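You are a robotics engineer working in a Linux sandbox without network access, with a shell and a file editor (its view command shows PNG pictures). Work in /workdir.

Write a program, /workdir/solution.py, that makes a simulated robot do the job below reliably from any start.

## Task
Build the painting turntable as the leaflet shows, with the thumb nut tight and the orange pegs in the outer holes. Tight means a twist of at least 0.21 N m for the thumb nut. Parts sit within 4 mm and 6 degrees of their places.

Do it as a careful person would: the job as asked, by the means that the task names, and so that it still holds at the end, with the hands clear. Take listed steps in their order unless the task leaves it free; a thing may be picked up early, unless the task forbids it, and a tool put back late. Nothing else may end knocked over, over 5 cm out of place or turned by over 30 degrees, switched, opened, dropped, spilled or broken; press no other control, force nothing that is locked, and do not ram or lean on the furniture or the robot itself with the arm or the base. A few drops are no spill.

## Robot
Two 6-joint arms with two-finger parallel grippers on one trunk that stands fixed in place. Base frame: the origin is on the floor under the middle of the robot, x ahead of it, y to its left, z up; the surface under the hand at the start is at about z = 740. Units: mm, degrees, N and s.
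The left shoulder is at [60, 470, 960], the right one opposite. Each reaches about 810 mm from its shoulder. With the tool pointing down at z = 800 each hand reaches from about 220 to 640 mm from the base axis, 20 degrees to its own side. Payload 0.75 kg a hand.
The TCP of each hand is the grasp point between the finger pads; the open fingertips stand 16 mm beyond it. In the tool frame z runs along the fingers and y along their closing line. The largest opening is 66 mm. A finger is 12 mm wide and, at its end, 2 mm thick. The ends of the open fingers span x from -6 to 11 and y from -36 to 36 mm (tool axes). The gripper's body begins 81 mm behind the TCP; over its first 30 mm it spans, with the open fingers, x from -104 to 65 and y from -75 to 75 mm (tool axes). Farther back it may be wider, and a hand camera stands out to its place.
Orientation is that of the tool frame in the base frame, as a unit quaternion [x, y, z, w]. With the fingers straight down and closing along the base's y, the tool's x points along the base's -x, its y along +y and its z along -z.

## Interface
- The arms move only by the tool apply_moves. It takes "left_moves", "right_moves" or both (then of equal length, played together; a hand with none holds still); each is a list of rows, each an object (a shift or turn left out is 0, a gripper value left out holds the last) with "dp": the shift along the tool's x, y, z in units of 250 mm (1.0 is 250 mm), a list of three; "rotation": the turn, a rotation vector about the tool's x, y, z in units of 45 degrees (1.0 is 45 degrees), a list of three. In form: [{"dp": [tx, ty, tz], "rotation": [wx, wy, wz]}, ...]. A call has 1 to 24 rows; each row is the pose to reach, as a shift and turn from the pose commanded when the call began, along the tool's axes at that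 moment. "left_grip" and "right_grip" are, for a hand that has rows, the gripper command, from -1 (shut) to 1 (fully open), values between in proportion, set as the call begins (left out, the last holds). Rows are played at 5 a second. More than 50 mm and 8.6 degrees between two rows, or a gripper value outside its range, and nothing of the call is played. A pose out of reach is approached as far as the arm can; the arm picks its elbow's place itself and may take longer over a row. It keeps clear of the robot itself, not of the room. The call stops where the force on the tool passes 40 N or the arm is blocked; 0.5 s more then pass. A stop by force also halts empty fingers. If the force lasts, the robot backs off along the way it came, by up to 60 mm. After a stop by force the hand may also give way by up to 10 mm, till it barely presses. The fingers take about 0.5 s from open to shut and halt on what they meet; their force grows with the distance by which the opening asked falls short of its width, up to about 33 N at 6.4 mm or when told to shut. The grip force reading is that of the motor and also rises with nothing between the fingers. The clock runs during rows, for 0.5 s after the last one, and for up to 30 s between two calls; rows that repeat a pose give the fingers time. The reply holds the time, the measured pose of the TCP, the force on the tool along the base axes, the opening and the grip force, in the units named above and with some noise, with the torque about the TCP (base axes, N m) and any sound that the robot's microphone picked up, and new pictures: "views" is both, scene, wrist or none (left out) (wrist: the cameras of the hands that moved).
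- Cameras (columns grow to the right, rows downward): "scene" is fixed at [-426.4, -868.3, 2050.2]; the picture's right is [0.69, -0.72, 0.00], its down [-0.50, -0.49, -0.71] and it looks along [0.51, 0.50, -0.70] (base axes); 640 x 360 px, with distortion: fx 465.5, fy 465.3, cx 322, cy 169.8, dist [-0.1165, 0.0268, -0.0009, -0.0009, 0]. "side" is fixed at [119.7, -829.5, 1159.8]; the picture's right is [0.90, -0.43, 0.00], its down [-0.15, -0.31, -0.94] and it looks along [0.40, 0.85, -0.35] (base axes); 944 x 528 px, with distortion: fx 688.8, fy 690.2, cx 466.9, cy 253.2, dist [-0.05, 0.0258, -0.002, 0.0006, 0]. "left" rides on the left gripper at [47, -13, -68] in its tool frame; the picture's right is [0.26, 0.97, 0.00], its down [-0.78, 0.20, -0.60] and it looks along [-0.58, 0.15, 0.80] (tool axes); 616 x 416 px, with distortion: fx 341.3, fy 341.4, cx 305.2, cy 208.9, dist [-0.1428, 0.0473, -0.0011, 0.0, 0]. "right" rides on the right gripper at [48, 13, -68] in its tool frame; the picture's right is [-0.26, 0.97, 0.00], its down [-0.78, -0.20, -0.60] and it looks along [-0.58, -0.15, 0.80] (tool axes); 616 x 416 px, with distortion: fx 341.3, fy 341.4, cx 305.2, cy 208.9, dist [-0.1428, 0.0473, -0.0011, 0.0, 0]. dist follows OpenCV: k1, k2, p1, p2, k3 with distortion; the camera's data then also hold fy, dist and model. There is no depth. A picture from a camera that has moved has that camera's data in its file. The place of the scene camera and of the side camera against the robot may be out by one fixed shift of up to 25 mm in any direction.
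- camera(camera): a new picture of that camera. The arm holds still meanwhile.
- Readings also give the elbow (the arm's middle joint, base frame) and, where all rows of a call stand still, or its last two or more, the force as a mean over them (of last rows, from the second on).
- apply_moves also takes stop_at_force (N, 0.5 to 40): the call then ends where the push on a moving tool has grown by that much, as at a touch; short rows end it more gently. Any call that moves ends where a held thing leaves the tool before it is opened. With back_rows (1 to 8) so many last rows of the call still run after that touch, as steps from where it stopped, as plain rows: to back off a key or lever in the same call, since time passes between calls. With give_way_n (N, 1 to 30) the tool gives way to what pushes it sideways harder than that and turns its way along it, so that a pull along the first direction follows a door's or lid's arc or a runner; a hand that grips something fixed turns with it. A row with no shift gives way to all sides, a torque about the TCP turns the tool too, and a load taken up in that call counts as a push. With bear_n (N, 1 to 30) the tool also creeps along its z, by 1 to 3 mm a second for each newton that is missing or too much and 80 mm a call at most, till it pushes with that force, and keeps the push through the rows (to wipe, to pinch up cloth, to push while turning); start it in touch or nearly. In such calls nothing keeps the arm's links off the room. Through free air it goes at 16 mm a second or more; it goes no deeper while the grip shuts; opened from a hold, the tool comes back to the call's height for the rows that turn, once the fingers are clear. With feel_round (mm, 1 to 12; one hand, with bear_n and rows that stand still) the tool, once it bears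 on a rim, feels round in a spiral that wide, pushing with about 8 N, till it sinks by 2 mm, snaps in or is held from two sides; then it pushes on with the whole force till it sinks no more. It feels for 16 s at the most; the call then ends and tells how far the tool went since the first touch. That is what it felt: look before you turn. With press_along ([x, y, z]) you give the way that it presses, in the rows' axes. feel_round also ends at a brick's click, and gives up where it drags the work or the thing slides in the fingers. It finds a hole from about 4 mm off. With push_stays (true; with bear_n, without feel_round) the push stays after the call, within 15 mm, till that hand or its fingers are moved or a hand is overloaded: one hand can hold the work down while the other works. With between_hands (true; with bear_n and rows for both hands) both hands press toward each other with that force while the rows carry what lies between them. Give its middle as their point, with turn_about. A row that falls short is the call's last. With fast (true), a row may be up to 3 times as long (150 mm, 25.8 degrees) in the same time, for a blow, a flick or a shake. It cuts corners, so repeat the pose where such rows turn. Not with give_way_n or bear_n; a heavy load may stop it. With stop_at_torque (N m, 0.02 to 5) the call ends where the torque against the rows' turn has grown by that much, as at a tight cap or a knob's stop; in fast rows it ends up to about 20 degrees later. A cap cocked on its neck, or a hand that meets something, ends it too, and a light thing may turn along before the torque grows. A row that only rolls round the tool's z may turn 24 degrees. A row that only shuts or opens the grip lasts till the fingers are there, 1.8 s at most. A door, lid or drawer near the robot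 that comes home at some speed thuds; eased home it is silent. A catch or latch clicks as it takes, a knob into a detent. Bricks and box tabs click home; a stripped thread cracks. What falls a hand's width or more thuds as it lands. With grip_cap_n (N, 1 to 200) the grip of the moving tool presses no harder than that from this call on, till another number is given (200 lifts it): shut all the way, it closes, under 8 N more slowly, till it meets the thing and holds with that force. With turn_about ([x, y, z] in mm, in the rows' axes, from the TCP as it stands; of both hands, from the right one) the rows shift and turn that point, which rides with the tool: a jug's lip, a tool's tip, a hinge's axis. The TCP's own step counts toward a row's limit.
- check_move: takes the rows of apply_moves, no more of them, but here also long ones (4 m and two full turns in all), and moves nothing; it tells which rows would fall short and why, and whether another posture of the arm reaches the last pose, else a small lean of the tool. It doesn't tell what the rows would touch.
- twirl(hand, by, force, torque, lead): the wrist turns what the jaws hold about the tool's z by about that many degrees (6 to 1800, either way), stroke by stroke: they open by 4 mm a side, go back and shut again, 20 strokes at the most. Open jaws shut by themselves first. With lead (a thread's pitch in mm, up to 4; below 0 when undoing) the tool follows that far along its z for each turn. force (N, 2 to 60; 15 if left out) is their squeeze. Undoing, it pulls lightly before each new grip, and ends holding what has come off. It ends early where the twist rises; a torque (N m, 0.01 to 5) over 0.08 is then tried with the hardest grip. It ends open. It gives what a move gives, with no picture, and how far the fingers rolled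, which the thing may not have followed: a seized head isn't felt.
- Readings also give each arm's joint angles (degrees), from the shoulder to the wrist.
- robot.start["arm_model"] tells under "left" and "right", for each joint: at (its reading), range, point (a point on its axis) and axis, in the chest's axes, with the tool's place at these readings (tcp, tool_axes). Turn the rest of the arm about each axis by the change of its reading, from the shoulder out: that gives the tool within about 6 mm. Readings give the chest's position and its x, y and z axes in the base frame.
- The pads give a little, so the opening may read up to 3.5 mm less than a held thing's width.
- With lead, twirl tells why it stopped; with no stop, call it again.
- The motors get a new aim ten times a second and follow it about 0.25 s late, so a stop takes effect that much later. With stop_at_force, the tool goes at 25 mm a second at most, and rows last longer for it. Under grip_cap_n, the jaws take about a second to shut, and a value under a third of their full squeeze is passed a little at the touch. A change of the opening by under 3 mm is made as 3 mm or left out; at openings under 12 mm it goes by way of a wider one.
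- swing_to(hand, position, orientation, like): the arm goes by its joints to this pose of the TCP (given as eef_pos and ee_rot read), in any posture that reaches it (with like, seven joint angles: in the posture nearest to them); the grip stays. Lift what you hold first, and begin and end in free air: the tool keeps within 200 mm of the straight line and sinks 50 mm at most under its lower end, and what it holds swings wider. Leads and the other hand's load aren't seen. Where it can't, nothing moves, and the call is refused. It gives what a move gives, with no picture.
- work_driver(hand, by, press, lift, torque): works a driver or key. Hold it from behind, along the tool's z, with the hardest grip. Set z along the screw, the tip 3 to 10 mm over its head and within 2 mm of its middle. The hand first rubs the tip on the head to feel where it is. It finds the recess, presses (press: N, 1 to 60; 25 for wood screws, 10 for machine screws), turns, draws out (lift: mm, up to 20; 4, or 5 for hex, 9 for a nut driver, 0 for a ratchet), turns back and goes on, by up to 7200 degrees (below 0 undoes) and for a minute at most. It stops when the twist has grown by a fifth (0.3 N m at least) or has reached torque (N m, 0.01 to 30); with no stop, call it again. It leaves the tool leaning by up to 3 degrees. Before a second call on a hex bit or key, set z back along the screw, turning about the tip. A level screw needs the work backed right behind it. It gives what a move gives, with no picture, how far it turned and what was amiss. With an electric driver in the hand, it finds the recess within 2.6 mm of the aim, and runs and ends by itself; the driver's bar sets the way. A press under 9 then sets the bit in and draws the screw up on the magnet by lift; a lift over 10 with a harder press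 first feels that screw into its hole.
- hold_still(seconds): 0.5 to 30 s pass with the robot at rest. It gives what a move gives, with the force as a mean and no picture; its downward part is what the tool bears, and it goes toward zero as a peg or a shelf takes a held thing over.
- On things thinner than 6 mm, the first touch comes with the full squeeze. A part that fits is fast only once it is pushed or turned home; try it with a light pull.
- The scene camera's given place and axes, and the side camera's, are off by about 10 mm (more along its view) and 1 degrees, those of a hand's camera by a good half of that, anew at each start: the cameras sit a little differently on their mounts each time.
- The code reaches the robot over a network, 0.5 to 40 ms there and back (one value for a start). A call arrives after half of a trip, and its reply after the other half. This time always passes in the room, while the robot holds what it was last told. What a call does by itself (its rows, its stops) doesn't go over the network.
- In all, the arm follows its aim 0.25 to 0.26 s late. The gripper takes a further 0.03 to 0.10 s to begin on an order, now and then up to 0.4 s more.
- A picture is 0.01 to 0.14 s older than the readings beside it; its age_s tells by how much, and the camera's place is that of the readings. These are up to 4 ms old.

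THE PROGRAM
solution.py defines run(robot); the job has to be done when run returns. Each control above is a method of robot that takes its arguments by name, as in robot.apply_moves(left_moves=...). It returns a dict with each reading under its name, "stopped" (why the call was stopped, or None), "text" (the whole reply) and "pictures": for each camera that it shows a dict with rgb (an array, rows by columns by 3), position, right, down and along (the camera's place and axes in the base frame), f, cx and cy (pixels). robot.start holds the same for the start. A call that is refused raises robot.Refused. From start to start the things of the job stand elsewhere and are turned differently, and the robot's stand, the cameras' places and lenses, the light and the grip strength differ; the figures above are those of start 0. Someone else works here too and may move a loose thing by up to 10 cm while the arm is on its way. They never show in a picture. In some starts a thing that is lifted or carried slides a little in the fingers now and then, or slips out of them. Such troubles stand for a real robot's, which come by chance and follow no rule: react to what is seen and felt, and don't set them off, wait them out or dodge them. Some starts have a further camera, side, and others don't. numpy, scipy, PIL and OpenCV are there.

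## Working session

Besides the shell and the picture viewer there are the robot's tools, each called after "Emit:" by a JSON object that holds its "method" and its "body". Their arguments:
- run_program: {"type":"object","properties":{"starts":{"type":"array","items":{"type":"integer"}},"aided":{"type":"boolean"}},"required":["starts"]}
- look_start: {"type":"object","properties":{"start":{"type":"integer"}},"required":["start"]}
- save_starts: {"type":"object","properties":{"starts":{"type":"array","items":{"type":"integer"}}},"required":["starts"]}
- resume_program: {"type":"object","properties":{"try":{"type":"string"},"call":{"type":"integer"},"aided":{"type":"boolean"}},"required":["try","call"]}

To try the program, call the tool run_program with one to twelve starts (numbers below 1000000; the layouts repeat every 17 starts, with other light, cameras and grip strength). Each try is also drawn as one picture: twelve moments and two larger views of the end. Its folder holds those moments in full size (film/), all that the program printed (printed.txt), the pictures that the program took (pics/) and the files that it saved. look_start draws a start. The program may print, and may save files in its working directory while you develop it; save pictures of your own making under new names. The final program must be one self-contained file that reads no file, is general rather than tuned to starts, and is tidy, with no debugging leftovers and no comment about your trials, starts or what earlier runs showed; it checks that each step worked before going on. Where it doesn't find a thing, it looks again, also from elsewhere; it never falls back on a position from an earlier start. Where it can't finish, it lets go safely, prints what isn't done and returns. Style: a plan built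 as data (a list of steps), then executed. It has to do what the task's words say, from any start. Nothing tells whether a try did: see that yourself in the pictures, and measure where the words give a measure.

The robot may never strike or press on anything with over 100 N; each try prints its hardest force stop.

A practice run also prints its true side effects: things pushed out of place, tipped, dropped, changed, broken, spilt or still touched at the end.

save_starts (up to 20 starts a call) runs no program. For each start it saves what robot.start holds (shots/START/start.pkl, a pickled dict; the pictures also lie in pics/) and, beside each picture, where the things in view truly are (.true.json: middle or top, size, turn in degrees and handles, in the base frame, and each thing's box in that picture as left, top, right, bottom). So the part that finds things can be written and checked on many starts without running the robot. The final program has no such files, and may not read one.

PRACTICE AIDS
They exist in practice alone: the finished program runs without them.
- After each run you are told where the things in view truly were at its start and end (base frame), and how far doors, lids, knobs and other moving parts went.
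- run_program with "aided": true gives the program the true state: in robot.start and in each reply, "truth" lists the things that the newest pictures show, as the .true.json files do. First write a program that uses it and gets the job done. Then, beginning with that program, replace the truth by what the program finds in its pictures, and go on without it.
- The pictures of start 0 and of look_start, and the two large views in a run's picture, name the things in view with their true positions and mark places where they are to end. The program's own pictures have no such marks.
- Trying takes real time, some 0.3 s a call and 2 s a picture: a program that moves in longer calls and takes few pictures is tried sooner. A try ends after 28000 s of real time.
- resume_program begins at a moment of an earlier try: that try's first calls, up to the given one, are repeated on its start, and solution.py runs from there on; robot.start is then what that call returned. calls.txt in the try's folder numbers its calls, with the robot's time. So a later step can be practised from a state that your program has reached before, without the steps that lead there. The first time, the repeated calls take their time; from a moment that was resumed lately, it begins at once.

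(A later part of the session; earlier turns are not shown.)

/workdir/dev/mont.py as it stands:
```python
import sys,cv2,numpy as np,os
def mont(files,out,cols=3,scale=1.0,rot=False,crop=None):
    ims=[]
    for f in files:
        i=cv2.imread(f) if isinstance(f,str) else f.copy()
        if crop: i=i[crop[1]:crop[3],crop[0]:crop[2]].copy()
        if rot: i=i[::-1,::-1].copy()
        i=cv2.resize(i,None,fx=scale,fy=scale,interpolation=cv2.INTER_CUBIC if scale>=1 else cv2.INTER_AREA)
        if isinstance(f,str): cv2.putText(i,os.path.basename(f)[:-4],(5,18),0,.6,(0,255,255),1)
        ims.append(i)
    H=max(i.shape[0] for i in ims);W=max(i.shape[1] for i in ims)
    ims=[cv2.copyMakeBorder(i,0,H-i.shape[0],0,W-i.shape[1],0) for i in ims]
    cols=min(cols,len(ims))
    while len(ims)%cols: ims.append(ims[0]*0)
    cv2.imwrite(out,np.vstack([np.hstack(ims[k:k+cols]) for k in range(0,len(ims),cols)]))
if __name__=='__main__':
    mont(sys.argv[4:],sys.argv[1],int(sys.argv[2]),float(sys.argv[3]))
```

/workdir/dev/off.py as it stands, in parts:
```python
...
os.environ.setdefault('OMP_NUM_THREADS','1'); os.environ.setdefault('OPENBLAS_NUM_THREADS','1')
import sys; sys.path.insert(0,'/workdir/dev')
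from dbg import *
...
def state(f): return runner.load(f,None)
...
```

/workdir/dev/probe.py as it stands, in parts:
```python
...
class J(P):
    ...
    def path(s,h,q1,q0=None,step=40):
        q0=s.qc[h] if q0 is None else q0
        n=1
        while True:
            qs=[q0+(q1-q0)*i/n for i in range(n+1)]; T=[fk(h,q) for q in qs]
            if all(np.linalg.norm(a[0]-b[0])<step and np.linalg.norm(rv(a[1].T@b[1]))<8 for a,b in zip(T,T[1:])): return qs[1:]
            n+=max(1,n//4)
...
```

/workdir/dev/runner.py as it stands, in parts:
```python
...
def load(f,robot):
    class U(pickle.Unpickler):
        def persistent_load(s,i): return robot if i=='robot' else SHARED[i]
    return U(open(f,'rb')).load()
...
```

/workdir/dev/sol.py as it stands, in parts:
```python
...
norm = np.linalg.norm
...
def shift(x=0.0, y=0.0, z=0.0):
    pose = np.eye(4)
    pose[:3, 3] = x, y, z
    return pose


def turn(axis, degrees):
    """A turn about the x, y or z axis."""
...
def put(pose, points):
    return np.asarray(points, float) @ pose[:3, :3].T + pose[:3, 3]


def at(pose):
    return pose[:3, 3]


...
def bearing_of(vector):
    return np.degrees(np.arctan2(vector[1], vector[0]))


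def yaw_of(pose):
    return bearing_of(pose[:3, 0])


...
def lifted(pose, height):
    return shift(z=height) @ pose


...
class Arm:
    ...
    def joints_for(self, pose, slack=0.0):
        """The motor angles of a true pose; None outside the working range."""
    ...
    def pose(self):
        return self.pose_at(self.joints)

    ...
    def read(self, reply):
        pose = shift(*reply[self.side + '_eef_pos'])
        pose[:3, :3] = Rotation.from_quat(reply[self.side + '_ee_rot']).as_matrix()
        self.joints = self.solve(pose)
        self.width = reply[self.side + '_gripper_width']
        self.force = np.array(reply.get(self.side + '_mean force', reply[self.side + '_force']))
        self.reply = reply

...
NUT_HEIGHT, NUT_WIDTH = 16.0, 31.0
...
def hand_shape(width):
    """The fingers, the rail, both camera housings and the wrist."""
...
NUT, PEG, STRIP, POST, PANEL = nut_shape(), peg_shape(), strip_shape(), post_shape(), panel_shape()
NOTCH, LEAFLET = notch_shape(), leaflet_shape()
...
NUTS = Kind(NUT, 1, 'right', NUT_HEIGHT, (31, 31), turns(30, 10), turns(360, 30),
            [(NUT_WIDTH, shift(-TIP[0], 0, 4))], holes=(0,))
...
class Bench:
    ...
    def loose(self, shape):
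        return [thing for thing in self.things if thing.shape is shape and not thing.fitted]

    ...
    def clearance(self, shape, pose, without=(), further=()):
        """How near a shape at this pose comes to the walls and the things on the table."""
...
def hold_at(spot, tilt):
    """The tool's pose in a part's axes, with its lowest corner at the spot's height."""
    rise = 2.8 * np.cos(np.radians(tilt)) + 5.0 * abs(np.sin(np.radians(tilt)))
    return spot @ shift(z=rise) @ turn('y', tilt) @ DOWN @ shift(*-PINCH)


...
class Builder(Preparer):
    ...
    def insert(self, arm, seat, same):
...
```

```bash
cd /workdir && cat src/i_fitting.py
```

```text
# ---------------------------------------------------------------- building

TRIES = 5
HELD_YAW = 104.0
HOPS = [(*(0.8 * np.sqrt(n) * np.array([np.cos(2.4 * n), np.sin(2.4 * n)])), 0) for n in range(10)]
STANDING = [1.5, 1.5, 0.6, 0.2, 0.2, 0.4]
SWINGING = [2.0, 2.0, 0.6, 0.3, 0.3, 2.0]
SEATED = [1.5, 1.5, 2.0, 2.0, 2.0, 3.0]
SNUG, FIRM, TIGHT = 0.07, 0.24, 0.28    # N m on the nut


@dataclass(eq=False)
class Seat:
    """Where a part belongs."""
    part: Shape
    host: tuple        # the kind of part that takes it, and which one of those
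    pose: np.ndarray   # in the host's axes
    mouth: float       # how far above its place it begins to enter
    tilts: tuple = TILTS
    push: float = 10.0  # how far beyond its place the hand aims, to push it home


class Builder(Preparer):
    """Fits the parts."""

    watch = None   # while one camera watches the other hand: the correction of its pose

    def host_of(self, seat):
        return self.bench.fitted(seat.host[0])[seat.host[1]]

    def posts_of(self, seat):
        point = put(self.bench.base.pose, at(seat.pose))
        return sorted(self.bench.fitted(POST), key=lambda post: norm(at(post.pose) - point))[:2]

    def place_of(self, seat):
        place = self.host_of(seat).pose @ seat.pose
        if seat.part is HUB:
            place = shift(*at(place)) @ turn('z', HELD_YAW)
        if seat.part is PANEL:
            a, b = [put(inv(place) @ post.pose, UP * POST_HEIGHT) * (1, 1, 0) for post in self.posts_of(seat)]
            place = place @ shift(*(a + b) / 2) @ turn('z', wrap(bearing_of(b - a), 180))
        return place

    def fetch(self, arm, seat):
        """Takes a part for a seat, by way of a free spot if need be."""
        place = self.place_of(seat)
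        task = [place @ same for same in KINDS[seat.part].alike], seat.tilts, seat.mouth + 22
        for _ in range(5):
            things = [thing for thing in self.bench.loose(seat.part) if thing.pose[2, 2] * place[2, 2] > -0.5]
            things.sort(key=lambda thing: norm(at(thing.pose) - arm.shoulder))
            for thing in things:
                if self.choose_grasp(arm, thing, *task):
                    return self.take(arm, thing, *task)
            if not things or seat.part is PANEL:    # a panel does not stand outside its rack
                break
            spots = self.free_places(arm, things[0])[::2]
            spots = [spot for spot in spots if self.choose_grasp(arm, Thing(seat.part, spot), *task)]
            if not spots:
                break
            self.move_aside(arm, things[0], spots)
        raise Trouble('no %s is at hand' % seat.part.name)

    # -- measuring the load and its seat

    def offset_of(self, things, picture, others, place, offset=np.eye(4), half=4.0, doubt=STANDING):
        """How far things seem shifted in a picture, near a place."""
        host, pivot = joined(things), shift(*at(place))
        pose = offset @ host.pose
        if half:
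            steps = grid(x=(half, 1), y=(half, 1), rz=(doubt[5] // 1.5 * 1.5, 1.5))
            pose, _ = seek(host.shape, [pose], [picture], steps, 1.0, others, pivot)
        fit = refine([(picture, host.shape)], pose, doubt, others, pivot, 2.0, offset @ host.pose)
        note('  host', picture.arm.side, things[0].shape.name, fit, 'change', step_of(inv(pivot) @ fit.pose @ inv(host.pose) @ pivot))  # dbg
        snap('host ' + things[0].shape.name, picture, [(host.shape, fit.pose)], others)  # dbg
        if half and fit.seen > 0.05 and fit.match < 0.4:
            raise Trouble('the %s is not where it was' % things[0].shape.name)
        return fit.pose @ inv(host.pose) if fit.good(0.45, 0.04, 0.2) else offset

    def landmarks(self, seat):
        return [self.host_of(seat)] if seat.part is PEG else self.bench.standing()

    def see_host(self, arm, seat, picture):
        """Measures what the load goes onto; returns how far the seat seems out of its place."""
        marks, turning = self.landmarks(seat), self.bench.turning()
        if seat.part is PEG:
            if picture.arm is not arm:
                self.see_cross(picture, 8, self.hiding(arm, *turning))
            return self.offset_of(marks, picture, self.hiding(arm, *marks), self.place_of(seat), doubt=SWINGING)
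        offset = self.offset_of(marks, picture, self.hiding(arm, *marks), self.place_of(seat))
        if seat.host[0] is HUB and self.bench.fitted(CROSS_ARM):
            others = self.hiding(arm, *turning)
            self.see_cross(picture, 8, others, offset)
            offset = self.offset_of(turning, picture, others, self.place_of(seat), offset, 0.0)
        return offset

    def start_watch(self, holder, seat, place):
        """A camera judges the depth of its own hand's load badly, so the other one watches."""
        arm, load, marks = self.other(holder), holder.load, joined(self.landmarks(seat))
        arm.grip(WIDEST)
        picture, lowered = arm.look(), place @ inv(load.pose)
        scenes = [(marks.shape, marks.pose, self.hiding(holder, *self.landmarks(seat)))]
        scenes += [(seat.part, tool @ load.pose, np.r_[self.bench.solids(load.thing), holder.hand.solids_at(tool)])
                   for tool in (holder.pose, lowered)]

        def worth(tool):
            picture.pose = tool @ arm.mount
            return min(Sight(picture, shape, pose, others).sharpness(pose, holder.pose)
                       for shape, pose, others in scenes)

        point = at(place) + UP * (seat.mouth + 10)
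        views = [view_pose(arm, point, azimuth, slant, distance, 0, 16) for azimuth in range(15, 166, 15)
                 for slant in (68, 56, 44) for distance in (170, 220, 280)]
        views = [tool for tool in views if arm.at_ease(tool) and self.room(arm, tool, self.bodies(holder, lowered)) > 28]
        if not views:
            raise Trouble('there is no view of the %s' % seat.part.name)
        self.travel(arm, max(views, key=worth))
        note('  watch', arm.pose, worth(arm.pose), len(views))  # dbg
        self.watch = np.eye(4)

    def watched(self, arm):
        """The other camera's picture, set to agree with this arm's; none if it does not watch."""
        if self.watch is None:
            return []
        picture = self.other(arm).look()
        picture.pose = self.watch @ picture.pose
        return [picture]

    def line_up(self, arm, seat, same):
        """Measures the load and its seat; returns the pose that the load must get."""
        pictures = [arm.look()] + ([] if self.watch is None else [self.other(arm).look()])
        offsets = [self.see_host(arm, seat, picture) for picture in pictures[::-1]]
        if pictures[1:]:
            self.watch = offsets[1] @ inv(offsets[0])
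            pictures[1].pose = self.watch @ pictures[1].pose
        self.see_load(arm, pictures)
        return offsets[-1] @ self.place_of(seat) @ same

    def peg_is_in(self, arm, seat):
        """The cross dips under a peg that has missed its hole, so its height there tells too little."""
        picture, bar, place = self.watched(arm)[0], self.host_of(seat), self.place_of(seat)
        middle = shift(*at(self.bench.fitted(HUB)[0].pose)) @ turn('z', bearing_of(at(place) - at(bar.pose)))
        dips = [middle @ turn('y', angle) @ inv(middle) for angle in np.arange(0, 9, 1.5)]
        shape, others = joined([bar]).shape, self.hiding(arm, bar)
        pose, _ = seek(shape, [dip @ bar.pose for dip in dips], [picture],
                       grid(x=(3, 1), y=(3, 1), rz=(3, 1)), 1.0, others, middle)
        fit = refine([(picture, shape)], pose, SEATED, others, place, 1.5)
        place, others = fit.pose @ seat.pose, self.hiding(arm, arm.load.thing, bar)
        pose, _ = seek(PEG, [lifted(place, height) for height in range(0, 13, 3)], [picture],
                       grid(x=(2, 1), y=(2, 1), z=(1.5, 0.75)), 1.0, others)
        note('  peg in?', fit, 'peg', put(inv(place), at(pose)))  # dbg
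        snap('peg in', picture, [(shape, fit.pose), (PEG, pose)], others)  # dbg
        return fit.good(0.5, 0.1) and at(pose)[2] - at(place)[2] < 5

    # -- putting the load in

    def misfit(self, arm, place):
        """How far the feet of the load are from their places."""
        feet = arm.load.thing.kind.feet
        return put(arm.pose @ arm.load.pose, feet) - put(place, feet)

    def height(self, arm, place):
        return self.misfit(arm, place)[:, 2].max()

    def enter(self, arm, seat, place):
        """Leads the load into the mouth of its seat."""
        tool, feet = place @ inv(arm.load.pose), put(arm.load.pose, KINDS[seat.part].feet)
        arm.settle(lifted(tool, seat.mouth + 6), 0.5, feet)
        start = self.height(arm, place)
        note('  above', arm.miss(tool, feet).round(1).tolist())  # dbg
        arm.sink(tool, np.linspace(start, seat.mouth - 8, 5))
        if self.height(arm, place) > seat.mouth - 5 and arm.force[2] < 6:
            arm.sink(tool, np.linspace(seat.mouth - 8, seat.mouth - 12, 3))
        self.see_load(arm, [arm.look()] + self.watched(arm))
        note('  entered to', self.height(arm, place), 'of', seat.mouth, inv(place) @ arm.pose @ arm.load.pose, arm.force)  # dbg
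        return self.height(arm, place) < seat.mouth - 4.5 and norm(self.misfit(arm, place).mean(0)[:2]) < 4.5

    def lower(self, arm, seat, place):
        """Pushes the load down until it goes no further; tells whether it is then home."""
        tool, aim = place @ inv(arm.load.pose), self.height(arm, place) - 3
        arm.dip(lifted(tool, aim))
        while aim > -seat.push and self.height(arm, place) < aim + (6 if arm.force[2] > 4 else 14):
            step = np.clip(aim / 2, 4, 18)
            arm.sink(tool, np.linspace(aim, aim - step, 4))
            aim -= step
        self.see_load(arm, [arm.look()] + self.watched(arm))
        left = self.height(arm, place)
        note('  lowered to', left, 'aim', aim, inv(place) @ arm.pose @ arm.load.pose, arm.force)  # dbg
        arm.sink(tool, np.linspace(aim, left - 1, 3))
        return -12 < left < 2.5 and (seat.part is not PEG or self.peg_is_in(arm, seat))

    def insert(self, arm, seat, same):
        self.travel(arm, lifted(self.place_of(seat) @ same @ inv(arm.load.pose), seat.mouth + 20))
        if seat.part in (PEG, POST, PANEL):
            self.start_watch(arm, seat, self.place_of(seat) @ same)
        for hop in HOPS:
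            place = shift(*hop) @ self.line_up(arm, seat, same)
            if self.enter(arm, seat, place) and self.lower(arm, seat, place):
                return
            self.rise(arm, seat.mouth + 22 - self.height(arm, place))
        raise Trouble('the %s does not go in' % seat.part.name)

    def seems_seated(self, thing, picture):
        if thing in self.bench.turning():
            self.see_cross(picture, 8, self.bench.solids(*self.bench.turning()))
        others = self.bench.solids(thing)
        pose, _ = seek(thing.shape, [thing.pose], [picture], grid(x=(3, 1), y=(3, 1)), 1.0, others)
        fit = refine([(picture, thing.shape)], pose, SEATED, others, reach=1.5)
        off = step_of(inv(thing.pose) @ fit.pose)
        note('fitted', thing.shape.name, fit, 'off', off.round(1))  # dbg
        snap('fitted ' + thing.shape.name, picture, [(thing.shape, fit.pose)], others)  # dbg
        return fit.sure(0.1) and np.abs(off[1:3]).max() < 3.5 and norm(off[3:5]) < 5

    def check_seated(self, arm, thing):
        """Looks at a part that has been let go, from further sides if it does not seem right."""
        if not self.seems_seated(thing, arm.look()):
            views = self.views_of(arm, thing.middle, 190)
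            if not any(self.seems_seated(thing, self.look_from(arm, pose)) for pose in views):
                self.lose(thing)

    def fit(self, seat):
        kind = KINDS[seat.part]
        arm = self.use(kind.side)
        self.look_at_work(arm)
        if seat.part is PANEL:
            self.look_at_posts(arm, self.posts_of(seat))
        self.fetch(arm, seat)
        thing = arm.load.thing
        place, opening = self.best_place(arm, [self.place_of(seat) @ same for same in kind.alike], seat.mouth + 22)
        self.insert(arm, seat, inv(self.place_of(seat)) @ place)
        self.watch = None
        with suppress(Trouble):    # the part may have slid deeper into the fingers
            opening = min(opening, self.best_place(arm, [arm.pose @ arm.load.pose], 22)[1])
        self.let_go(arm, opening)
        self.bench.add_fitted(thing, self.place_of(seat))
        self.check_seated(arm, thing)

    # -- the panels

    def look_at_posts(self, arm, posts):
        """Measures how the posts lean in their sockets."""
        for post in posts:
            view = next(self.views_of(arm, put(post.pose, UP * POST_HEIGHT), 160), None)
            if view is None:
                continue
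            picture, others, base = self.look_from(arm, view), self.bench.solids(post), self.bench.base
            picture.pose = inv(self.offset_of([base], picture, self.bench.solids(base), post.pose)) @ picture.pose
            pose, _ = seek(POST, [post.pose], [picture], grid(rx=(3, 0.5), ry=(3, 0.5)), 0.8, others, post.pose)
            fit = refine([(picture, POST)], pose, [0.4, 0.4, 0.5, 2, 2, 2], others, pose, 1.5)
            note('  post', fit, 'top', put(inv(self.bench.base.pose) @ fit.pose, UP * POST_HEIGHT).round(1))  # dbg
            snap('post', picture, [(POST, fit.pose)], others)  # dbg
            if fit.good():
                post.pose = fit.pose

    # -- the cross and its nut

    def turn_cross(self, yaw, within):
        """Turns the cross until one of its arms points this way."""
        arm, upper, axis = self.use('right'), self.bench.fitted(CROSS_ARM)[-1], self.bench.base.pose
        for _ in range(4):
            self.look_at_work(arm)
            angle = wrap(yaw - yaw_of(upper.pose), 90)
            if abs(angle) < within:
                return
            swings = [axis @ turn('z', share * angle) @ inv(axis) for share in np.linspace(0, 1, 5)]
            grasp = self.choose_grasp(arm, upper, [swings[-1] @ upper.pose @ same for same in CROSS_ARMS.alike])
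            if grasp is None:
                raise Trouble('there is no way to take hold of the cross')
            tool = lifted(grasp.tool, 3)
            arm.grip(grasp.opening)
            self.travel(arm, lifted(tool, 45))
            arm.settle(lifted(tool, 25), 1.0)
            arm.peck(tool, 15)
            arm.grip(0)
            for swing in swings[1:]:
                arm.steer(swing @ tool, 0.3)
            self.bench.spin(angle)
            self.let_go(arm, grasp.opening)
        raise Trouble('the cross does not turn')

    def square_cross(self):
        self.turn_cross(yaw_of(self.bench.base.pose), 2.0)

    def hold_cross(self):
        """The left hand takes the end of a cross arm, so that the hub cannot turn."""
        self.turn_cross(HELD_YAW, 4.0)
        arm, hub = self.use('left'), self.bench.fitted(HUB)[0]
        end = hub.pose @ turn('z', 90 * round((HELD_YAW - yaw_of(hub.pose)) / 90)) @ shift(z=HUB_BODY)
        tool = end @ hold_at(shift(74, 0, 0), 60)
        arm.grip(44)
        self.travel(arm, lifted(tool, 47))
        arm.settle(lifted(tool, 24), 1.0)
        arm.peck(tool, 16)
        arm.grip(0)
        note('  holds', arm.width, arm.joints)  # dbg
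        if abs(arm.width - ARM_WIDTH) > 4:
            self.let_go(arm, 44)
            raise Trouble('the left hand has missed the cross')
        self.stay(arm)

    def free_cross(self):
        self.park(self.arms['right'])
        self.dismiss(self.arms['left'])
        self.let_go(self.arms['left'], 44)

    def measure_cross(self):
        """The arms have some play, so each is measured for itself once the nut has clamped them."""
        arm = self.use('right')
        self.look_at_work(arm)
        picture, axis = arm.look(), self.bench.base.pose
        for bar in self.bench.fitted(CROSS_ARM):
            others = self.bench.solids(bar)
            change = self.offset_of([bar], picture, others, bar.pose, doubt=SWINGING)
            bar.pose = axis @ turn('z', yaw_of(change)) @ inv(axis) @ bar.pose

    def stroke_start(self, arm, tools):
        """Of these poses, the one from which the wrist has half a turn clear of the left hand."""
        return min(tools, key=lambda tool: abs(arm.joints_for(tool, slack=200)[5] + 125))

    def start_nut(self, seat):
        """Sets the nut on the stud and turns it until a light pull does not lift it."""
        arm = self.use('right')
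        self.fetch(arm, seat)
        nut, place = arm.load.thing, self.place_of(seat)
        tools = [place @ same @ inv(arm.load.pose) for same in NUTS.alike]
        same = inv(place) @ self.stroke_start(arm, tools) @ arm.load.pose
        for hop in HOPS:
            self.travel(arm, lifted(self.place_of(seat) @ same @ inv(arm.load.pose), seat.mouth + 20))
            tool, feet = shift(*hop) @ self.line_up(arm, seat, same) @ inv(arm.load.pose), at(arm.load.pose)
            arm.settle(lifted(tool, seat.mouth + 7), 0.5, feet)
            arm.sink(tool, np.linspace(arm.miss(tool, feet)[2], seat.mouth - 5, 5))
            note('  nut rests', arm.miss(tool, feet))  # dbg
            arm.roll(180)
            before = arm.pose
            arm.steer(before, force=UP * 8)
            rise = arm.miss(before)[2]
            note('  nut pulled', rise, arm.force)  # dbg
            arm.steer(before)
            if rise < 5.5:
                self.let_go(arm, 44)
                self.bench.add_fitted(nut, self.place_of(seat))
                return
            self.rise(arm, 20)
        raise Trouble('the nut does not take the thread')

    def stroke(self, arm, tool):
        """Turns the nut by half a turn, or until it is tight; returns the most twist that it took."""
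        arm.grip(44)
        self.travel(arm, lifted(tool, 22))
        arm.peck(tool @ turn('z', -12), 8, learn=0.5)
        friction = np.mean([arm.roll(4) for _ in range(3)])
        arm.grip(0)
        if abs(arm.width - NUT_WIDTH) > 4:
            self.lose(self.bench.fitted(NUT)[0])
        turned, twists = 10, [0.0, arm.roll(10) - friction]
        while turned < 180 and np.mean(twists[-2:]) < TIGHT and arm.width > NUT_WIDTH - 3:
            angle = min(180 - turned, 22 if max(twists[-2:]) < SNUG else 5)
            twists.append(arm.roll(angle) - friction)
            note('      . roll', angle, twists[-1], arm.width, arm.joints[5], arm.force, arm.reply['left_eef_pos'], arm.reply['left_force'])  # dbg
            turned += angle
        note('  stroke', turned, friction, np.round(twists[1:], 2), arm.width, arm.miss(tool, UP * 16).round(1))  # dbg
        arm.roll(arm.joints[5] - arm.command[5])
        arm.grip(44)
        self.rise(arm, 22)
        return np.convolve(twists, [0.5, 0.5]).max()

    def tighten_nut(self, seat):
        """A grip that slips before the nut is tight must bring it to firm three times."""
        if not self.bench.fitted(NUT):
            self.start_nut(seat)
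        arm, nut = self.use('right'), self.bench.fitted(NUT)[0]
        hold = hold_at(shift(-TIP[0], 0, 8), 0)
        tool, twists = self.stroke_start(arm, [nut.pose @ same @ hold for same in NUTS.alike]), []
        for _ in range(20):
            twists.append(self.stroke(arm, tool))
            if twists[-1] >= TIGHT or sum(twist >= FIRM for twist in twists) >= 3:
                return
        raise Trouble('the nut does not get tight')

    # -- checking the whole, and troubles

    def inspect(self):
        """Looks the finished turntable over."""
        self.square_cross()
        arm = self.use('right')
        unseen = [thing for shape in (NUT, PEG, POST, PANEL) for thing in self.bench.fitted(shape)]
        for distance in (300, 240):
            for pose in self.views_of(arm, put(self.bench.base.pose, UP * 50), distance):
                picture = self.look_from(arm, pose)
                unseen = [thing for thing in unseen if not self.seems_seated(thing, picture)]
                if not unseen:
                    return
        raise Trouble('not seen in place: ' + ', '.join(thing.shape.name for thing in unseen))

    def free_hand(self, arm):
        """Backs off and sets down what the hand still holds."""
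        with suppress(Trouble):
            arm.relax()
        if arm.load:
            arm.grip(0)
            if arm.width < 0.5 * arm.load.width:
                self.bench.things.remove(arm.load.thing)
                arm.load = None
        if not arm.load:
            arm.grip(arm.width + 14)
        with suppress(Trouble):
            self.rise(arm, arm.free_height - at(arm.pose)[2])
        if arm.load:
            self.park(self.other(arm))
            self.see_load(arm, [arm.look()])
            self.set_down(arm, self.free_places(arm, arm.load.thing))

    def recover(self):
        self.watch = None
        for arm in self.arms.values():
            if not arm.station:
                self.free_hand(arm)
        for side in self.arms:
            if self.bench.loose(RACK) and self.missing(side):
                self.survey(self.use(side))

    def carry_out(self, step):
        """Tries a step until it has worked; False if it never does."""
        name, action, *details = step
        for attempt in range(TRIES):
            try:
                if attempt:
                    self.recover()
                action(self, *details)
                return True
            except Exception as trouble:    # a Trouble, a refused call or a measurement that makes no sense
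                print('Trouble in the step "%s": %s' % (name, trouble))
                note('TROUBLE', name, trouble, __import__('traceback').format_exc(limit=-4))  # dbg
        return False

    def stand_clear(self):
        for arm in self.arms.values():
            self.dismiss(arm)
        for action, arm in itertools.product((self.free_hand, self.park), self.arms.values()):
            try:
                action(arm)
            except Exception as trouble:
                print('The %s hand is not clear: %s' % (arm.side, trouble))
```

```bash
cd /workdir && cat src/b_arm.py | sed -n 1,210p; grep -n "LEAFLET\|STAND\|def hand_shape" -A6 src/c_shapes.py | sed -n 1,90p; ls runs/066_start115/*.pkl
```

```text
# ---------------------------------------------------------------- the arms

UPPER_ARM = np.array([59.55, 0.0, 300.0])
FOREARM, HAND = 300.0, 199.75
JOINT_LOW = np.array([-170.0, -95.0, 29.0, -162.0, 8.0, -169.0])
JOINT_HIGH = np.array([170.0, 68.6, 168.0, 162.0, 120.0, 169.0])
SLACK = np.array([1.0, 0.2, 1.0, 1.0, 1.0, 1.0])
STIFFNESS = np.array([0.75, 4.6, 4.0, 0.25, 1.5, 0.15])    # N m per degree
FRICTION = np.array([0.12, 0.7, 0.25, 0.05, 0.1, 0.1])    # degrees that a joint trails
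SAG = np.array([0.0, 0.2, 0.0, 0.0, 0.0, 0.0])
RUN_UP = np.array([0.5, 1.6, 1.0, 0.8, 0.8, 0.8])
TIP = np.array([3.2, 0.0, 16.0])
WIDEST = 66.0


class Arm:
    """One arm: its kinematics, its calibration and its moves.

    Joint angles are kept as the motors read them; poses are true ones, that is
    with the calibrated offsets of the joints and of the arm's footing applied.
    """

    def __init__(self, robot, side):
        self.robot, self.side = robot, side
        start = robot.start
        self.shoulder = np.add(start['chest position'], start['arm_model'][side]['point'][1])
        self.sign = 1 if side == 'left' else -1
        self.offsets, self.footing = np.zeros(6), np.eye(4)
        self.bias = -SAG
        self.white = np.full(3, 190.0)
        self.read(start)
        self.command, self.goal, self.heading = self.joints.copy(), self.joints.copy(), np.zeros(6)
        self.load = self.station = None
        self.free_height = TABLE
        self.mount = inv(self.chain(self.joints)[-1]) @ camera_pose(start['pictures'][side])

    def chain(self, joints):
        """The frames of the shoulder, the elbow, the wrist and the tool."""
        shoulder = shift(*self.shoulder) @ turn('z', joints[0]) @ turn('y', joints[1])
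        elbow = shoulder @ shift(*UPPER_ARM) @ turn('y', joints[2])
        wrist = elbow @ shift(z=FOREARM) @ turn('z', joints[3]) @ turn('y', joints[4])
        return shoulder, elbow, wrist, wrist @ shift(z=HAND) @ turn('z', joints[5])

    def solve(self, pose):
        """The joint angles of a tool pose, elbow up; None where it is too far."""
        wrist = at(pose) - pose[:3, 2] * HAND - self.shoulder
        upper, crook = norm(UPPER_ARM), np.arctan2(UPPER_ARM[0], UPPER_ARM[2])
        cosine = (wrist @ wrist - upper ** 2 - FOREARM ** 2) / (2 * upper * FOREARM)
        if cosine > 1:
            return None
        bend = np.arccos(cosine)
        rise = np.arctan2(norm(wrist[:2]), wrist[2])
        rise -= np.arctan2(FOREARM * np.sin(bend), upper + FOREARM * np.cos(bend))
        waist = bearing_of(wrist)
        rest = (turn('z', waist) @ turn('y', np.degrees(rise + bend))).T @ pose
        return np.array([waist, np.degrees(rise - crook), np.degrees(bend + crook),
                         bearing_of(rest[:2, 2]), lean_of(rest),
                         bearing_of([-rest[2, 0], rest[2, 1]])])

    def pose_at(self, joints):
        return self.footing @ self.chain(joints + self.offsets)[-1]

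    def joints_for(self, pose, slack=0.0):
        """The motor angles of a true pose; None outside the working range."""
        joints = self.solve(inv(self.footing) @ pose)
        if joints is None:
            return None
        joints = joints - self.offsets
        inside = np.all(joints >= JOINT_LOW - slack * SLACK) and np.all(joints <= JOINT_HIGH + slack * SLACK)
        return joints if inside else None

    def at_ease(self, pose):
        """Whether a pose lies well inside the working range, with the wrist bent."""
        joints = self.joints_for(pose, slack=-2.0)
        return joints is not None and joints[4] > 17

    @property
    def pose(self):
        return self.pose_at(self.joints)

    @property
    def hand(self):
        return hand_shape(round(self.width))

    def read(self, reply):
        pose = shift(*reply[self.side + '_eef_pos'])
        pose[:3, :3] = Rotation.from_quat(reply[self.side + '_ee_rot']).as_matrix()
        self.joints = self.solve(pose)
        self.width = reply[self.side + '_gripper_width']
        self.force = np.array(reply.get(self.side + '_mean force', reply[self.side + '_force']))
        self.reply = reply

    def play(self, commands, **options):
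        """Sends joint commands as rows of tool poses."""
        for first in range(0, len(commands), 24):
            part = commands[first:first + 24]
            back = inv(self.chain(self.command)[-1])
            steps = [step_of(back @ self.chain(joints)[-1]) for joints in part]
            rows = [{'dp': list(s[:3] / 250), 'rotation': list(s[3:] / 45)} for s in steps]
            self.read(self.robot.apply_moves(**{self.side + '_moves': rows}, **options))
            self.command = part[-1]
            if self.reply['stopped'] or any('out of reach' in key for key in self.reply):
                self.command = self.joints - self.yielding(self.force)
                raise Trouble('the %s arm was stopped' % self.side)

    def rows_to(self, start, end, pace):
        """Joint commands from start to end, no more than pace mm apart."""
        for count in itertools.count(1):
            rows = np.linspace(start, end, count + 1)
            poses = [self.chain(joints)[-1] for joints in rows]
            steps = np.array([step_of(inv(a) @ b) for a, b in zip(poses, poses[1:])])
            if (norm(steps[:, :3], axis=1).max() <= pace
                    and norm(steps[:, 3:], axis=1).max() <= min(8.0, pace / 4)):
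                return list(rows[1:])

    def aim(self, goal, noticed):
        """The command for a goal: it leads each joint by what that joint trails."""
        self.heading = np.where(np.abs(goal - self.goal) > noticed, np.sign(goal - self.goal), self.heading)
        self.goal = goal
        return goal + self.bias + self.heading * FRICTION

    def follow(self, waypoints, paces):
        rows = [self.command]
        for joints, pace in zip(waypoints, paces):
            rows += self.rows_to(rows[-1], self.aim(joints, 0.25), pace)
            rows.append(rows[-1])
        self.play(rows[1:])
        likely = self.joints - SAG + self.heading * FRICTION
        note('  lag', self.side, (at(self.pose_at(likely)) - at(self.pose_at(self.command))).round(1))  # dbg
        if norm(at(self.pose_at(likely)) - at(self.pose_at(self.command))) > 9:    # the robot has eased its aim
            self.command, self.bias = likely, -SAG

    def needed(self, pose):
        joints = self.joints_for(pose, slack=1.5)
        if joints is None:
            raise Trouble('a place is out of the reach of the %s arm' % self.side)
        return joints

    def yielding(self, force):
        """How far the commands must lead the soft joints to push with this force."""
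        levers = [(at(self.pose_at(self.joints + 0.1 * nudge)) - at(self.pose)) / np.radians(0.1)
                  for nudge in np.eye(6)]
        return np.array(levers) @ force / 1000 / STIFFNESS

    def steer(self, pose, learn=0.0, force=(0, 0, 0), pace=6.0):
        """A short straight move, with a push on top; a share of its miss is made up from then on."""
        command = self.aim(self.needed(pose), 0.05) + self.yielding(force)
        self.play(self.rows_to(self.command, command, pace), give_way_n=30)
        self.bias = self.bias + learn * (self.goal - self.joints)
        trace(self, pose, learn, force)  # dbg

    def peck(self, pose, clear=0.0, learn=0.0):
        """Comes straight down on a pose, after a run-up that is done clear mm above it.

        The joints stick and slip on small corrections, but trail alike after like moves.
        """
        heights = np.linspace(clear + 10, 0, int(np.ceil(clear / 5)) + 3)
        path = [self.needed(lifted(pose, height)) for height in heights]
        self.goal, self.heading = path[-1], np.where(path[-1] - path[-2] < -0.015, -1.0, 1.0)
        back = 0.4 * (path[0] - path[1]) - self.heading * RUN_UP
        rows = [joints + self.bias + self.heading * FRICTION
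                for joints in [path[0] + back] * 2 + [path[0] + back / 2] + path]
        self.play(self.rows_to(self.command, rows[0], 12.0) + rows[1:], give_way_n=30)
        self.bias = self.bias + learn * (self.goal - self.joints)
        trace(self, pose, learn, 0)  # dbg

    def dip(self, pose):
        """Steers to a pose as the beginning of a move straight down."""
        self.goal = self.needed(lifted(pose, 10))
        self.steer(pose)

    def sink(self, pose, heights):
        """Goes straight on through these heights above a pose, with no new aim."""
        path = np.array([self.needed(lifted(pose, height)) for height in heights])
        self.play(list(self.command + path[1:] - path[0]), give_way_n=30)
        self.goal = path[-1]
        trace(self, lifted(pose, heights[-1]), 0, 0)  # dbg

    def roll(self, angle):
        """Turns the wrist alone; returns the twist that it then meets, in N m."""
        self.play(self.rows_to(self.command, self.command + angle * np.eye(6)[5], 32.0), give_way_n=30)
        self.goal[5] = self.joints[5]
        return (self.reply[self.side + '_ft_torque'][2] + STIFFNESS[5] * (self.command - self.joints)[5]) / 2

    def relax(self):
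        """Stops pushing."""
        self.goal, self.heading = self.joints.copy(), np.zeros(6)
        self.steer(self.pose, pace=8.0)

    def miss(self, pose, point=TIP):
        return put(self.pose, point) - put(pose, point)

    def settle(self, pose, within=0.6, point=TIP):
        """Pecks until a point that rides with the tool comes down near enough its place."""
        for number, learn in enumerate([0.9, 0.6, 0.5] + [0.35] * 7):
            self.peck(pose, learn=learn)
            if number and norm(self.miss(pose, point) * (1, 1, 0.25), axis=-1).max() < within + max(0, number - 3) / 8:
                break

    def grip(self, width):
        self.play([self.command] * 3, **{self.side + '_grip': float(np.clip(2 * width / WIDEST - 1, -1, 1))})

    def look(self):
        self.play([self.command], views='wrist')
        return Picture(self)
287:def hand_shape(width):
288-    """The fingers, the rail, both camera housings and the wrist."""
289-    shape = Shape('hand', spacing=7.0)
290-    pieces = finger_pieces(width, -1) + finger_pieces(width, 1)
291-    pieces += [cuboid((-24, 24), (-77, 77), (-100, -76)), cuboid((20, 65), (-24, 24), (-95, -72)),
292-               cuboid((-118, -40), (-26, 26), (-140, -97)), cuboid((-40, 40), (-40, 40), (-230, -100))]
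293-    for corners in pieces:
--
303:NOTCH, LEAFLET = notch_shape(), leaflet_shape()
304-RACK = block_shape('rack', (-72, 72), (-73, 73), (0, RACK_FLOOR + SLOT_DEPTH), 12.0)
305:STAND = block_shape('robot stand', (-300, 178), (-700, 700), (0, 98), 500.0)
306-NO_SOLIDS = np.zeros((0, MOST_FACES, 4))
runs/066_start115/state_10_327.pkl
runs/066_start115/state_1_41.pkl
runs/066_start115/state_2_68.pkl
runs/066_start115/state_3_68.pkl
runs/066_start115/state_4_146.pkl
runs/066_start115/state_5_165.pkl
runs/066_start115/state_6_204.pkl
runs/066_start115/state_7_242.pkl
runs/066_start115/state_8_280.pkl
runs/066_start115/state_9_316.pkl
```

```bash
cd /workdir && grep -n "def leaflet_shape" -A22 src/c_shapes.py; sed -n 275,300p src/c_shapes.py; cat > tmp/t115.py <<'E'
import sys; sys.path.insert(0,'/workdir/dev')
from off import *
from sol import *
b=state('/workdir/runs/066_start115/state_10_327.pkl')
for t in b.bench.things: print(t.shape.name, at(t.pose).round(0), round(yaw_of(t.pose)))
nut=b.bench.loose(NUT)[0]; nut.pose=shift(705.9,-92.9,740)@turn('z',28.6)
arm=b.arms['right']
leaf=b.bench.loose(LEAFLET)[0]
print('leaflet corners',put(leaf.pose,LEAFLET.skin).min(0),put(leaf.pose,LEAFLET.skin).max(0))
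print('gap nut leaflet',b.bench.clearance(NUT,nut.pose,(nut,)))
print('dist',norm((at(nut.pose)-arm.shoulder)[:2]),bearing_of(at(nut.pose)-arm.shoulder))
for tilt in (0,12,-12,-24,-36,-44,-49,-53,-57,-62):
    row=[]
    for same in NUTS.alike:
        tool=nut.pose@same@hold_at(NUTS.grips[0][1],tilt)
        j=[arm.joints_for(lifted(tool,h),slack=-2) for h in (0,50)]
        if j[0] is None or j[1] is None: continue
        hand=hand_shape(round(NUT_WIDTH+12))
        row.append((round(yaw_of(nut.pose@same)),round(min(b.bench.clearance(hand,lifted(tool,h),(nut,)) for h in (4,20,50)),1)))
    print(tilt,row)
E
python3 tmp/t115.py; ls runs/066_start115/pics | tail -30 | tr '\n' ' '
```

```text
251:def leaflet_shape():
252-    """Its origin is the middle of the sheet's lower edge."""
253-    shape = Shape('leaflet', 'grey', 8.0)
254-    foot, top = cuboid([0], (-210, 210), [0]), cuboid([148.5], (210, -210), [257.2])
255-    shape.loop(np.r_[foot, top])
256-    shape.body(np.r_[foot, top, top * (1, 1, 0)])
257-    return shape
258-
259-
260-def block_shape(name, xs, ys, zs, spacing):
261-    shape = Shape(name, spacing=spacing)
262-    shape.block(xs, ys, zs)
263-    return shape
264-
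265-
266-def finger_pieces(width, side):
267-    """The corners of the convex pieces of one finger, in the tool's axes."""
268-    sections = [((-1.7, 8.3), (-0.2, 1.3), 15.8), ((-9.2, 12.7), (1.8, 10.4), -5),
269-                ((-20.2, 18.8), (4.5, 23.5), -34), ((-29.2, 28.8), (6, 30), -50),
270-                ((-22, 22), (6, 30), -76)]
271-    slices = [cuboid(xs, side * (np.array(ys) + width / 2), [z]) for xs, ys, z in sections]
272-    return [np.r_[a, b] for a, b in zip(slices, slices[1:])]
273-
def fingertips_shape(width):
    shape = Shape('fingertips', spacing=1.2)
    for side in (-1, 1):
        outline = np.array([(-12.6, 2.9, -14.8), (-1.6, -0.2, 16), (8.3, -0.2, 16),
                            (8.3, 1.2, 16), (12.5, 10.3, -4.8)])
        outline[:, 1] = side * (outline[:, 1] + width / 2)
        for a, b, weight in zip(outline, outline[1:], (0.3, 2.0, 0.0, 0.6)):
            shape.line(a, b, weight)
    return shape


@lru_cache(None)
def hand_shape(width):
    """The fingers, the rail, both camera housings and the wrist."""
    shape = Shape('hand', spacing=7.0)
    pieces = finger_pieces(width, -1) + finger_pieces(width, 1)
    pieces += [cuboid((-24, 24), (-77, 77), (-100, -76)), cuboid((20, 65), (-24, 24), (-95, -72)),
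               cuboid((-118, -40), (-26, 26), (-140, -97)), cuboid((-40, 40), (-40, 40), (-230, -100))]
    for corners in pieces:
        shape.body(corners)
        for i, j in itertools.combinations(range(8), 2):
            if i ^ j in (1, 2, 4):
                shape.line(corners[i], corners[j])
    return shape


base [332.  48. 768.] -7
robot stand [  0.   0. 740.] 0
leaflet [739.  22. 745.] 0
panel [464. 261. 748.] 172
panel [453. 190. 748.] 172
panel [469. 297. 748.] 172
panel [459. 226. 748.] 172
post [598. 273. 740.] 8
post [516. 438. 740.] -16
post [793. 337. 740.] 38
post [553. 363. 740.] 10
peg strip [ 565. -411.  740.] 9
thumb nut [ 685. -142.  740.] 44
peg [ 542. -414.  747.] 7
peg [ 629. -153.  740.] 29
peg [ 426. -449.  740.] 3
peg [ 647. -362.  751.] -85
rack [461. 244. 740.] 172
bearing [332.  48. 768.] -7
hub [332.  48. 777.] 102
cross arm [332.  48. 803.] 102
cross arm [332.  48. 815.] -168
hand [316. 133. 813.] -78
leaflet corners [ 738.18 -187.74  744.85] [ 888.58  232.94 1004.96]
gap nut leaflet 14.760716243443687
dist 747.9246085000814 30.277942724340342
0 []
12 []
-12 []
-24 []
-36 []
-44 []
-49 []
-53 []
-57 []
-62 []
334_right.json 334_right.png 341_right.json 341_right.png 343_right.json 343_right.png 349_right.json 349_right.png 354_right.json 354_right.png 360_right.json 360_right.png 363_right.json 363_right.png 376_right.json 376_right.png 382_right.json 382_right.png 384_right.json 384_right.png 386_right.json 386_right.png 388_right.json 388_right.png 390_right.json 390_right.png 392_right.json 392_right.png 394_right.json 394_right.png 
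```

```bash
cd /workdir && grep -n "NUT" src/c_shapes.py | head; grep -n "def nut_shape" -A22 src/c_shapes.py; cat > tmp/t115b.py <<'E'
exec(open('/workdir/tmp/t115.py').read().split("for tilt in")[0].replace("for t in b.bench.things: print","for t in []: print"))
print(arm.shoulder, arm.offsets.round(2), arm.footing)
for z in (4,12):
  for tilt in (-44,-49,-53,-57,-60,-62,-66):
    out=[]
    for slack in (-2,0):
      for rise in (0,50):
        best=0
        for r in range(700,800):
            tool=shift(*arm.shoulder[:2],740)@turn('z',30)@shift(r)@hold_at(shift(z=z),tilt)
            j=arm.joints_for(lifted(tool,rise),slack=slack)
            if j is not None: best=r; jj=j
        out.append(best)
        if slack==-2 and rise==0: j0=jj
    hand=hand_shape(44)
    print(z,tilt,out,'table gap',round(put(tool,hand.skin[hand.skin[:,2]<-10])[:,2].min()-740,1),j0.round(0))
E
python3 tmp/t115b.py; python3 - <<'E'
import pickle
s=pickle.load(open('/workdir/shots/0/start.pkl','rb')) if __import__('os').path.exists('/workdir/shots/0/start.pkl') else None
if s: print(s['arm_model']['right'])
E
```

```text
121:NUT_HEIGHT, NUT_WIDTH = 16.0, 31.0
191:    rims = [put(turn('z', 15), ring(16.1, z, 12)) for z in (2.6, NUT_HEIGHT)]
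194:    shape.drums.append((15.9, (2.6, NUT_HEIGHT), 0.5))
197:    shape.circle(4.2, NUT_HEIGHT, weight=0.7)
198:    shape.paint(ring(11, NUT_HEIGHT, 14), ring(15.6, 9, 12))
302:NUT, PEG, STRIP, POST, PANEL = nut_shape(), peg_shape(), strip_shape(), post_shape(), panel_shape()
189:def nut_shape():
190-    shape = Shape('thumb nut', 'black')
191-    rims = [put(turn('z', 15), ring(16.1, z, 12)) for z in (2.6, NUT_HEIGHT)]
192-    shape.body(np.vstack(rims))
193-    shape.body(np.r_[ring(8, 0, 8), ring(8, 2.6, 8)])
194-    shape.drums.append((15.9, (2.6, NUT_HEIGHT), 0.5))
195-    for rim, weight in zip(rims, (0.7, 1.0)):
196-        shape.loop(rim, weight)
197-    shape.circle(4.2, NUT_HEIGHT, weight=0.7)
198-    shape.paint(ring(11, NUT_HEIGHT, 14), ring(15.6, 9, 12))
199-    return shape
200-
201-
202-def peg_shape():
203-    shape = Shape('peg', 'orange', 1.5)
204-    shape.drum(2.9, (0, PEG_PIN), top=0, sides=0.7, bottom=0.3)
205-    shape.drum(9, (PEG_PIN, PEG_COLLAR), top=0.7)
206-    shape.drum(6.5, (PEG_COLLAR, PEG_HEIGHT), bottom=0.3)
207-    shape.paint(ring(4, PEG_HEIGHT, 6), ring(9, 13, 10), ring(7.7, PEG_COLLAR, 8),
208-                ring(6.5, 21, 8), ring(6.5, 29, 8))
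209-    return shape
210-
211-
leaflet corners [ 738.18 -187.74  744.85] [ 888.58  232.94 1004.96]
gap nut leaflet 14.760716243443687
dist 747.9246085000814 30.277942724340342
[  60. -470.  960.] [ 0.18 -0.01 -0.12  0.17 -0.76 -0.31] [[ 1.   -0.    0.   -0.5 ]
 [ 0.    1.    0.   -0.6 ]
 [-0.   -0.    1.    0.03]
 [ 0.    0.    0.    1.  ]]
4 -44 [724, 739, 725, 740] table gap 27.7 [30. 68. 44. -0. 25.  0.]
4 -49 [731, 749, 733, 750] table gap 18.7 [30. 68. 47. -0. 17.  0.]
4 -53 [735, 755, 737, 756] table gap 11.5 [30. 68. 49. -0. 11.  1.]
4 -57 [0, 760, 0, 761] table gap 4.2 [30. 68. 38. -0. 21.  0.]
4 -60 [0, 0, 0, 764] table gap -1.3 [30. 68. 41. -0. 15.  0.]
4 -62 [0, 0, 0, 0] table gap -4.9 [30. 68. 42. -0. 10.  1.]
4 -66 [0, 0, 0, 0] table gap -12.2 [30. 68. 42. -0. 10.  1.]
12 -44 [727, 741, 728, 741] table gap 35.7 [30. 68. 42. -0. 26.  0.]
12 -49 [735, 751, 736, 752] table gap 26.7 [30. 68. 45. -0. 19.  0.]
12 -53 [739, 758, 741, 759] table gap 19.5 [30. 68. 48. -0. 12.  1.]
12 -57 [0, 763, 0, 764] table gap 12.2 [30. 69. 36. -0. 23.  0.]
12 -60 [0, 766, 0, 767] table gap 6.7 [30. 68. 39. -0. 17.  0.]
12 -62 [0, 0, 0, 768] table gap 3.1 [30. 69. 41. -0. 12.  1.]
12 -66 [0, 0, 0, 0] table gap -4.2 [30. 68. 42. -1.  8.  1.]
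{'at': [53.0, 21.31, 0.0, 68.45, 0.1, 91.13, 52.61], 'range': [[-175.0, 175.0], [-104.0, 70.0], [0.0, 0.0], [2.0, 178.0], [-175.0, 175.0], [-105.0, 126.0], [-175.0, 175.0]], 'point': [[60.0, -470.0, -48.0], [60.0, -470.0, 0.0], [60.0, -470.0, 0.0], [159.0, -338.6, 257.8], [279.3, -178.9, 258.7], [339.5, -99.0, 259.1], [338.4, -100.2, 154.4]], 'axis': [[0.0, 0.0, 1.0], [-0.7987, 0.6018, 0.0], [0.0, 0.0, 0.0], [-0.7987, 0.6018, 0.0], [0.6018, 0.7987, 0.0042], [-0.7987, 0.6018, 0.0018], [-0.0108, -0.0114, -0.9999]], 'slides': [False, False, False, False, False, False, False], 'tcp': [337.4, -101.3, 59.4], 'tool_axes': [[-0.9999, -0.0061, 0.0101], [-0.0062, 0.9999, -0.0113], [-0.01, -0.0114, -0.9999]]}
```

```bash
cd /workdir && python3 dev/mont.py tmp/m.png 3 0.7 runs/066_start115/pics/{360,363,376,382,388,394}_right.png
```

```text
(no output)
```

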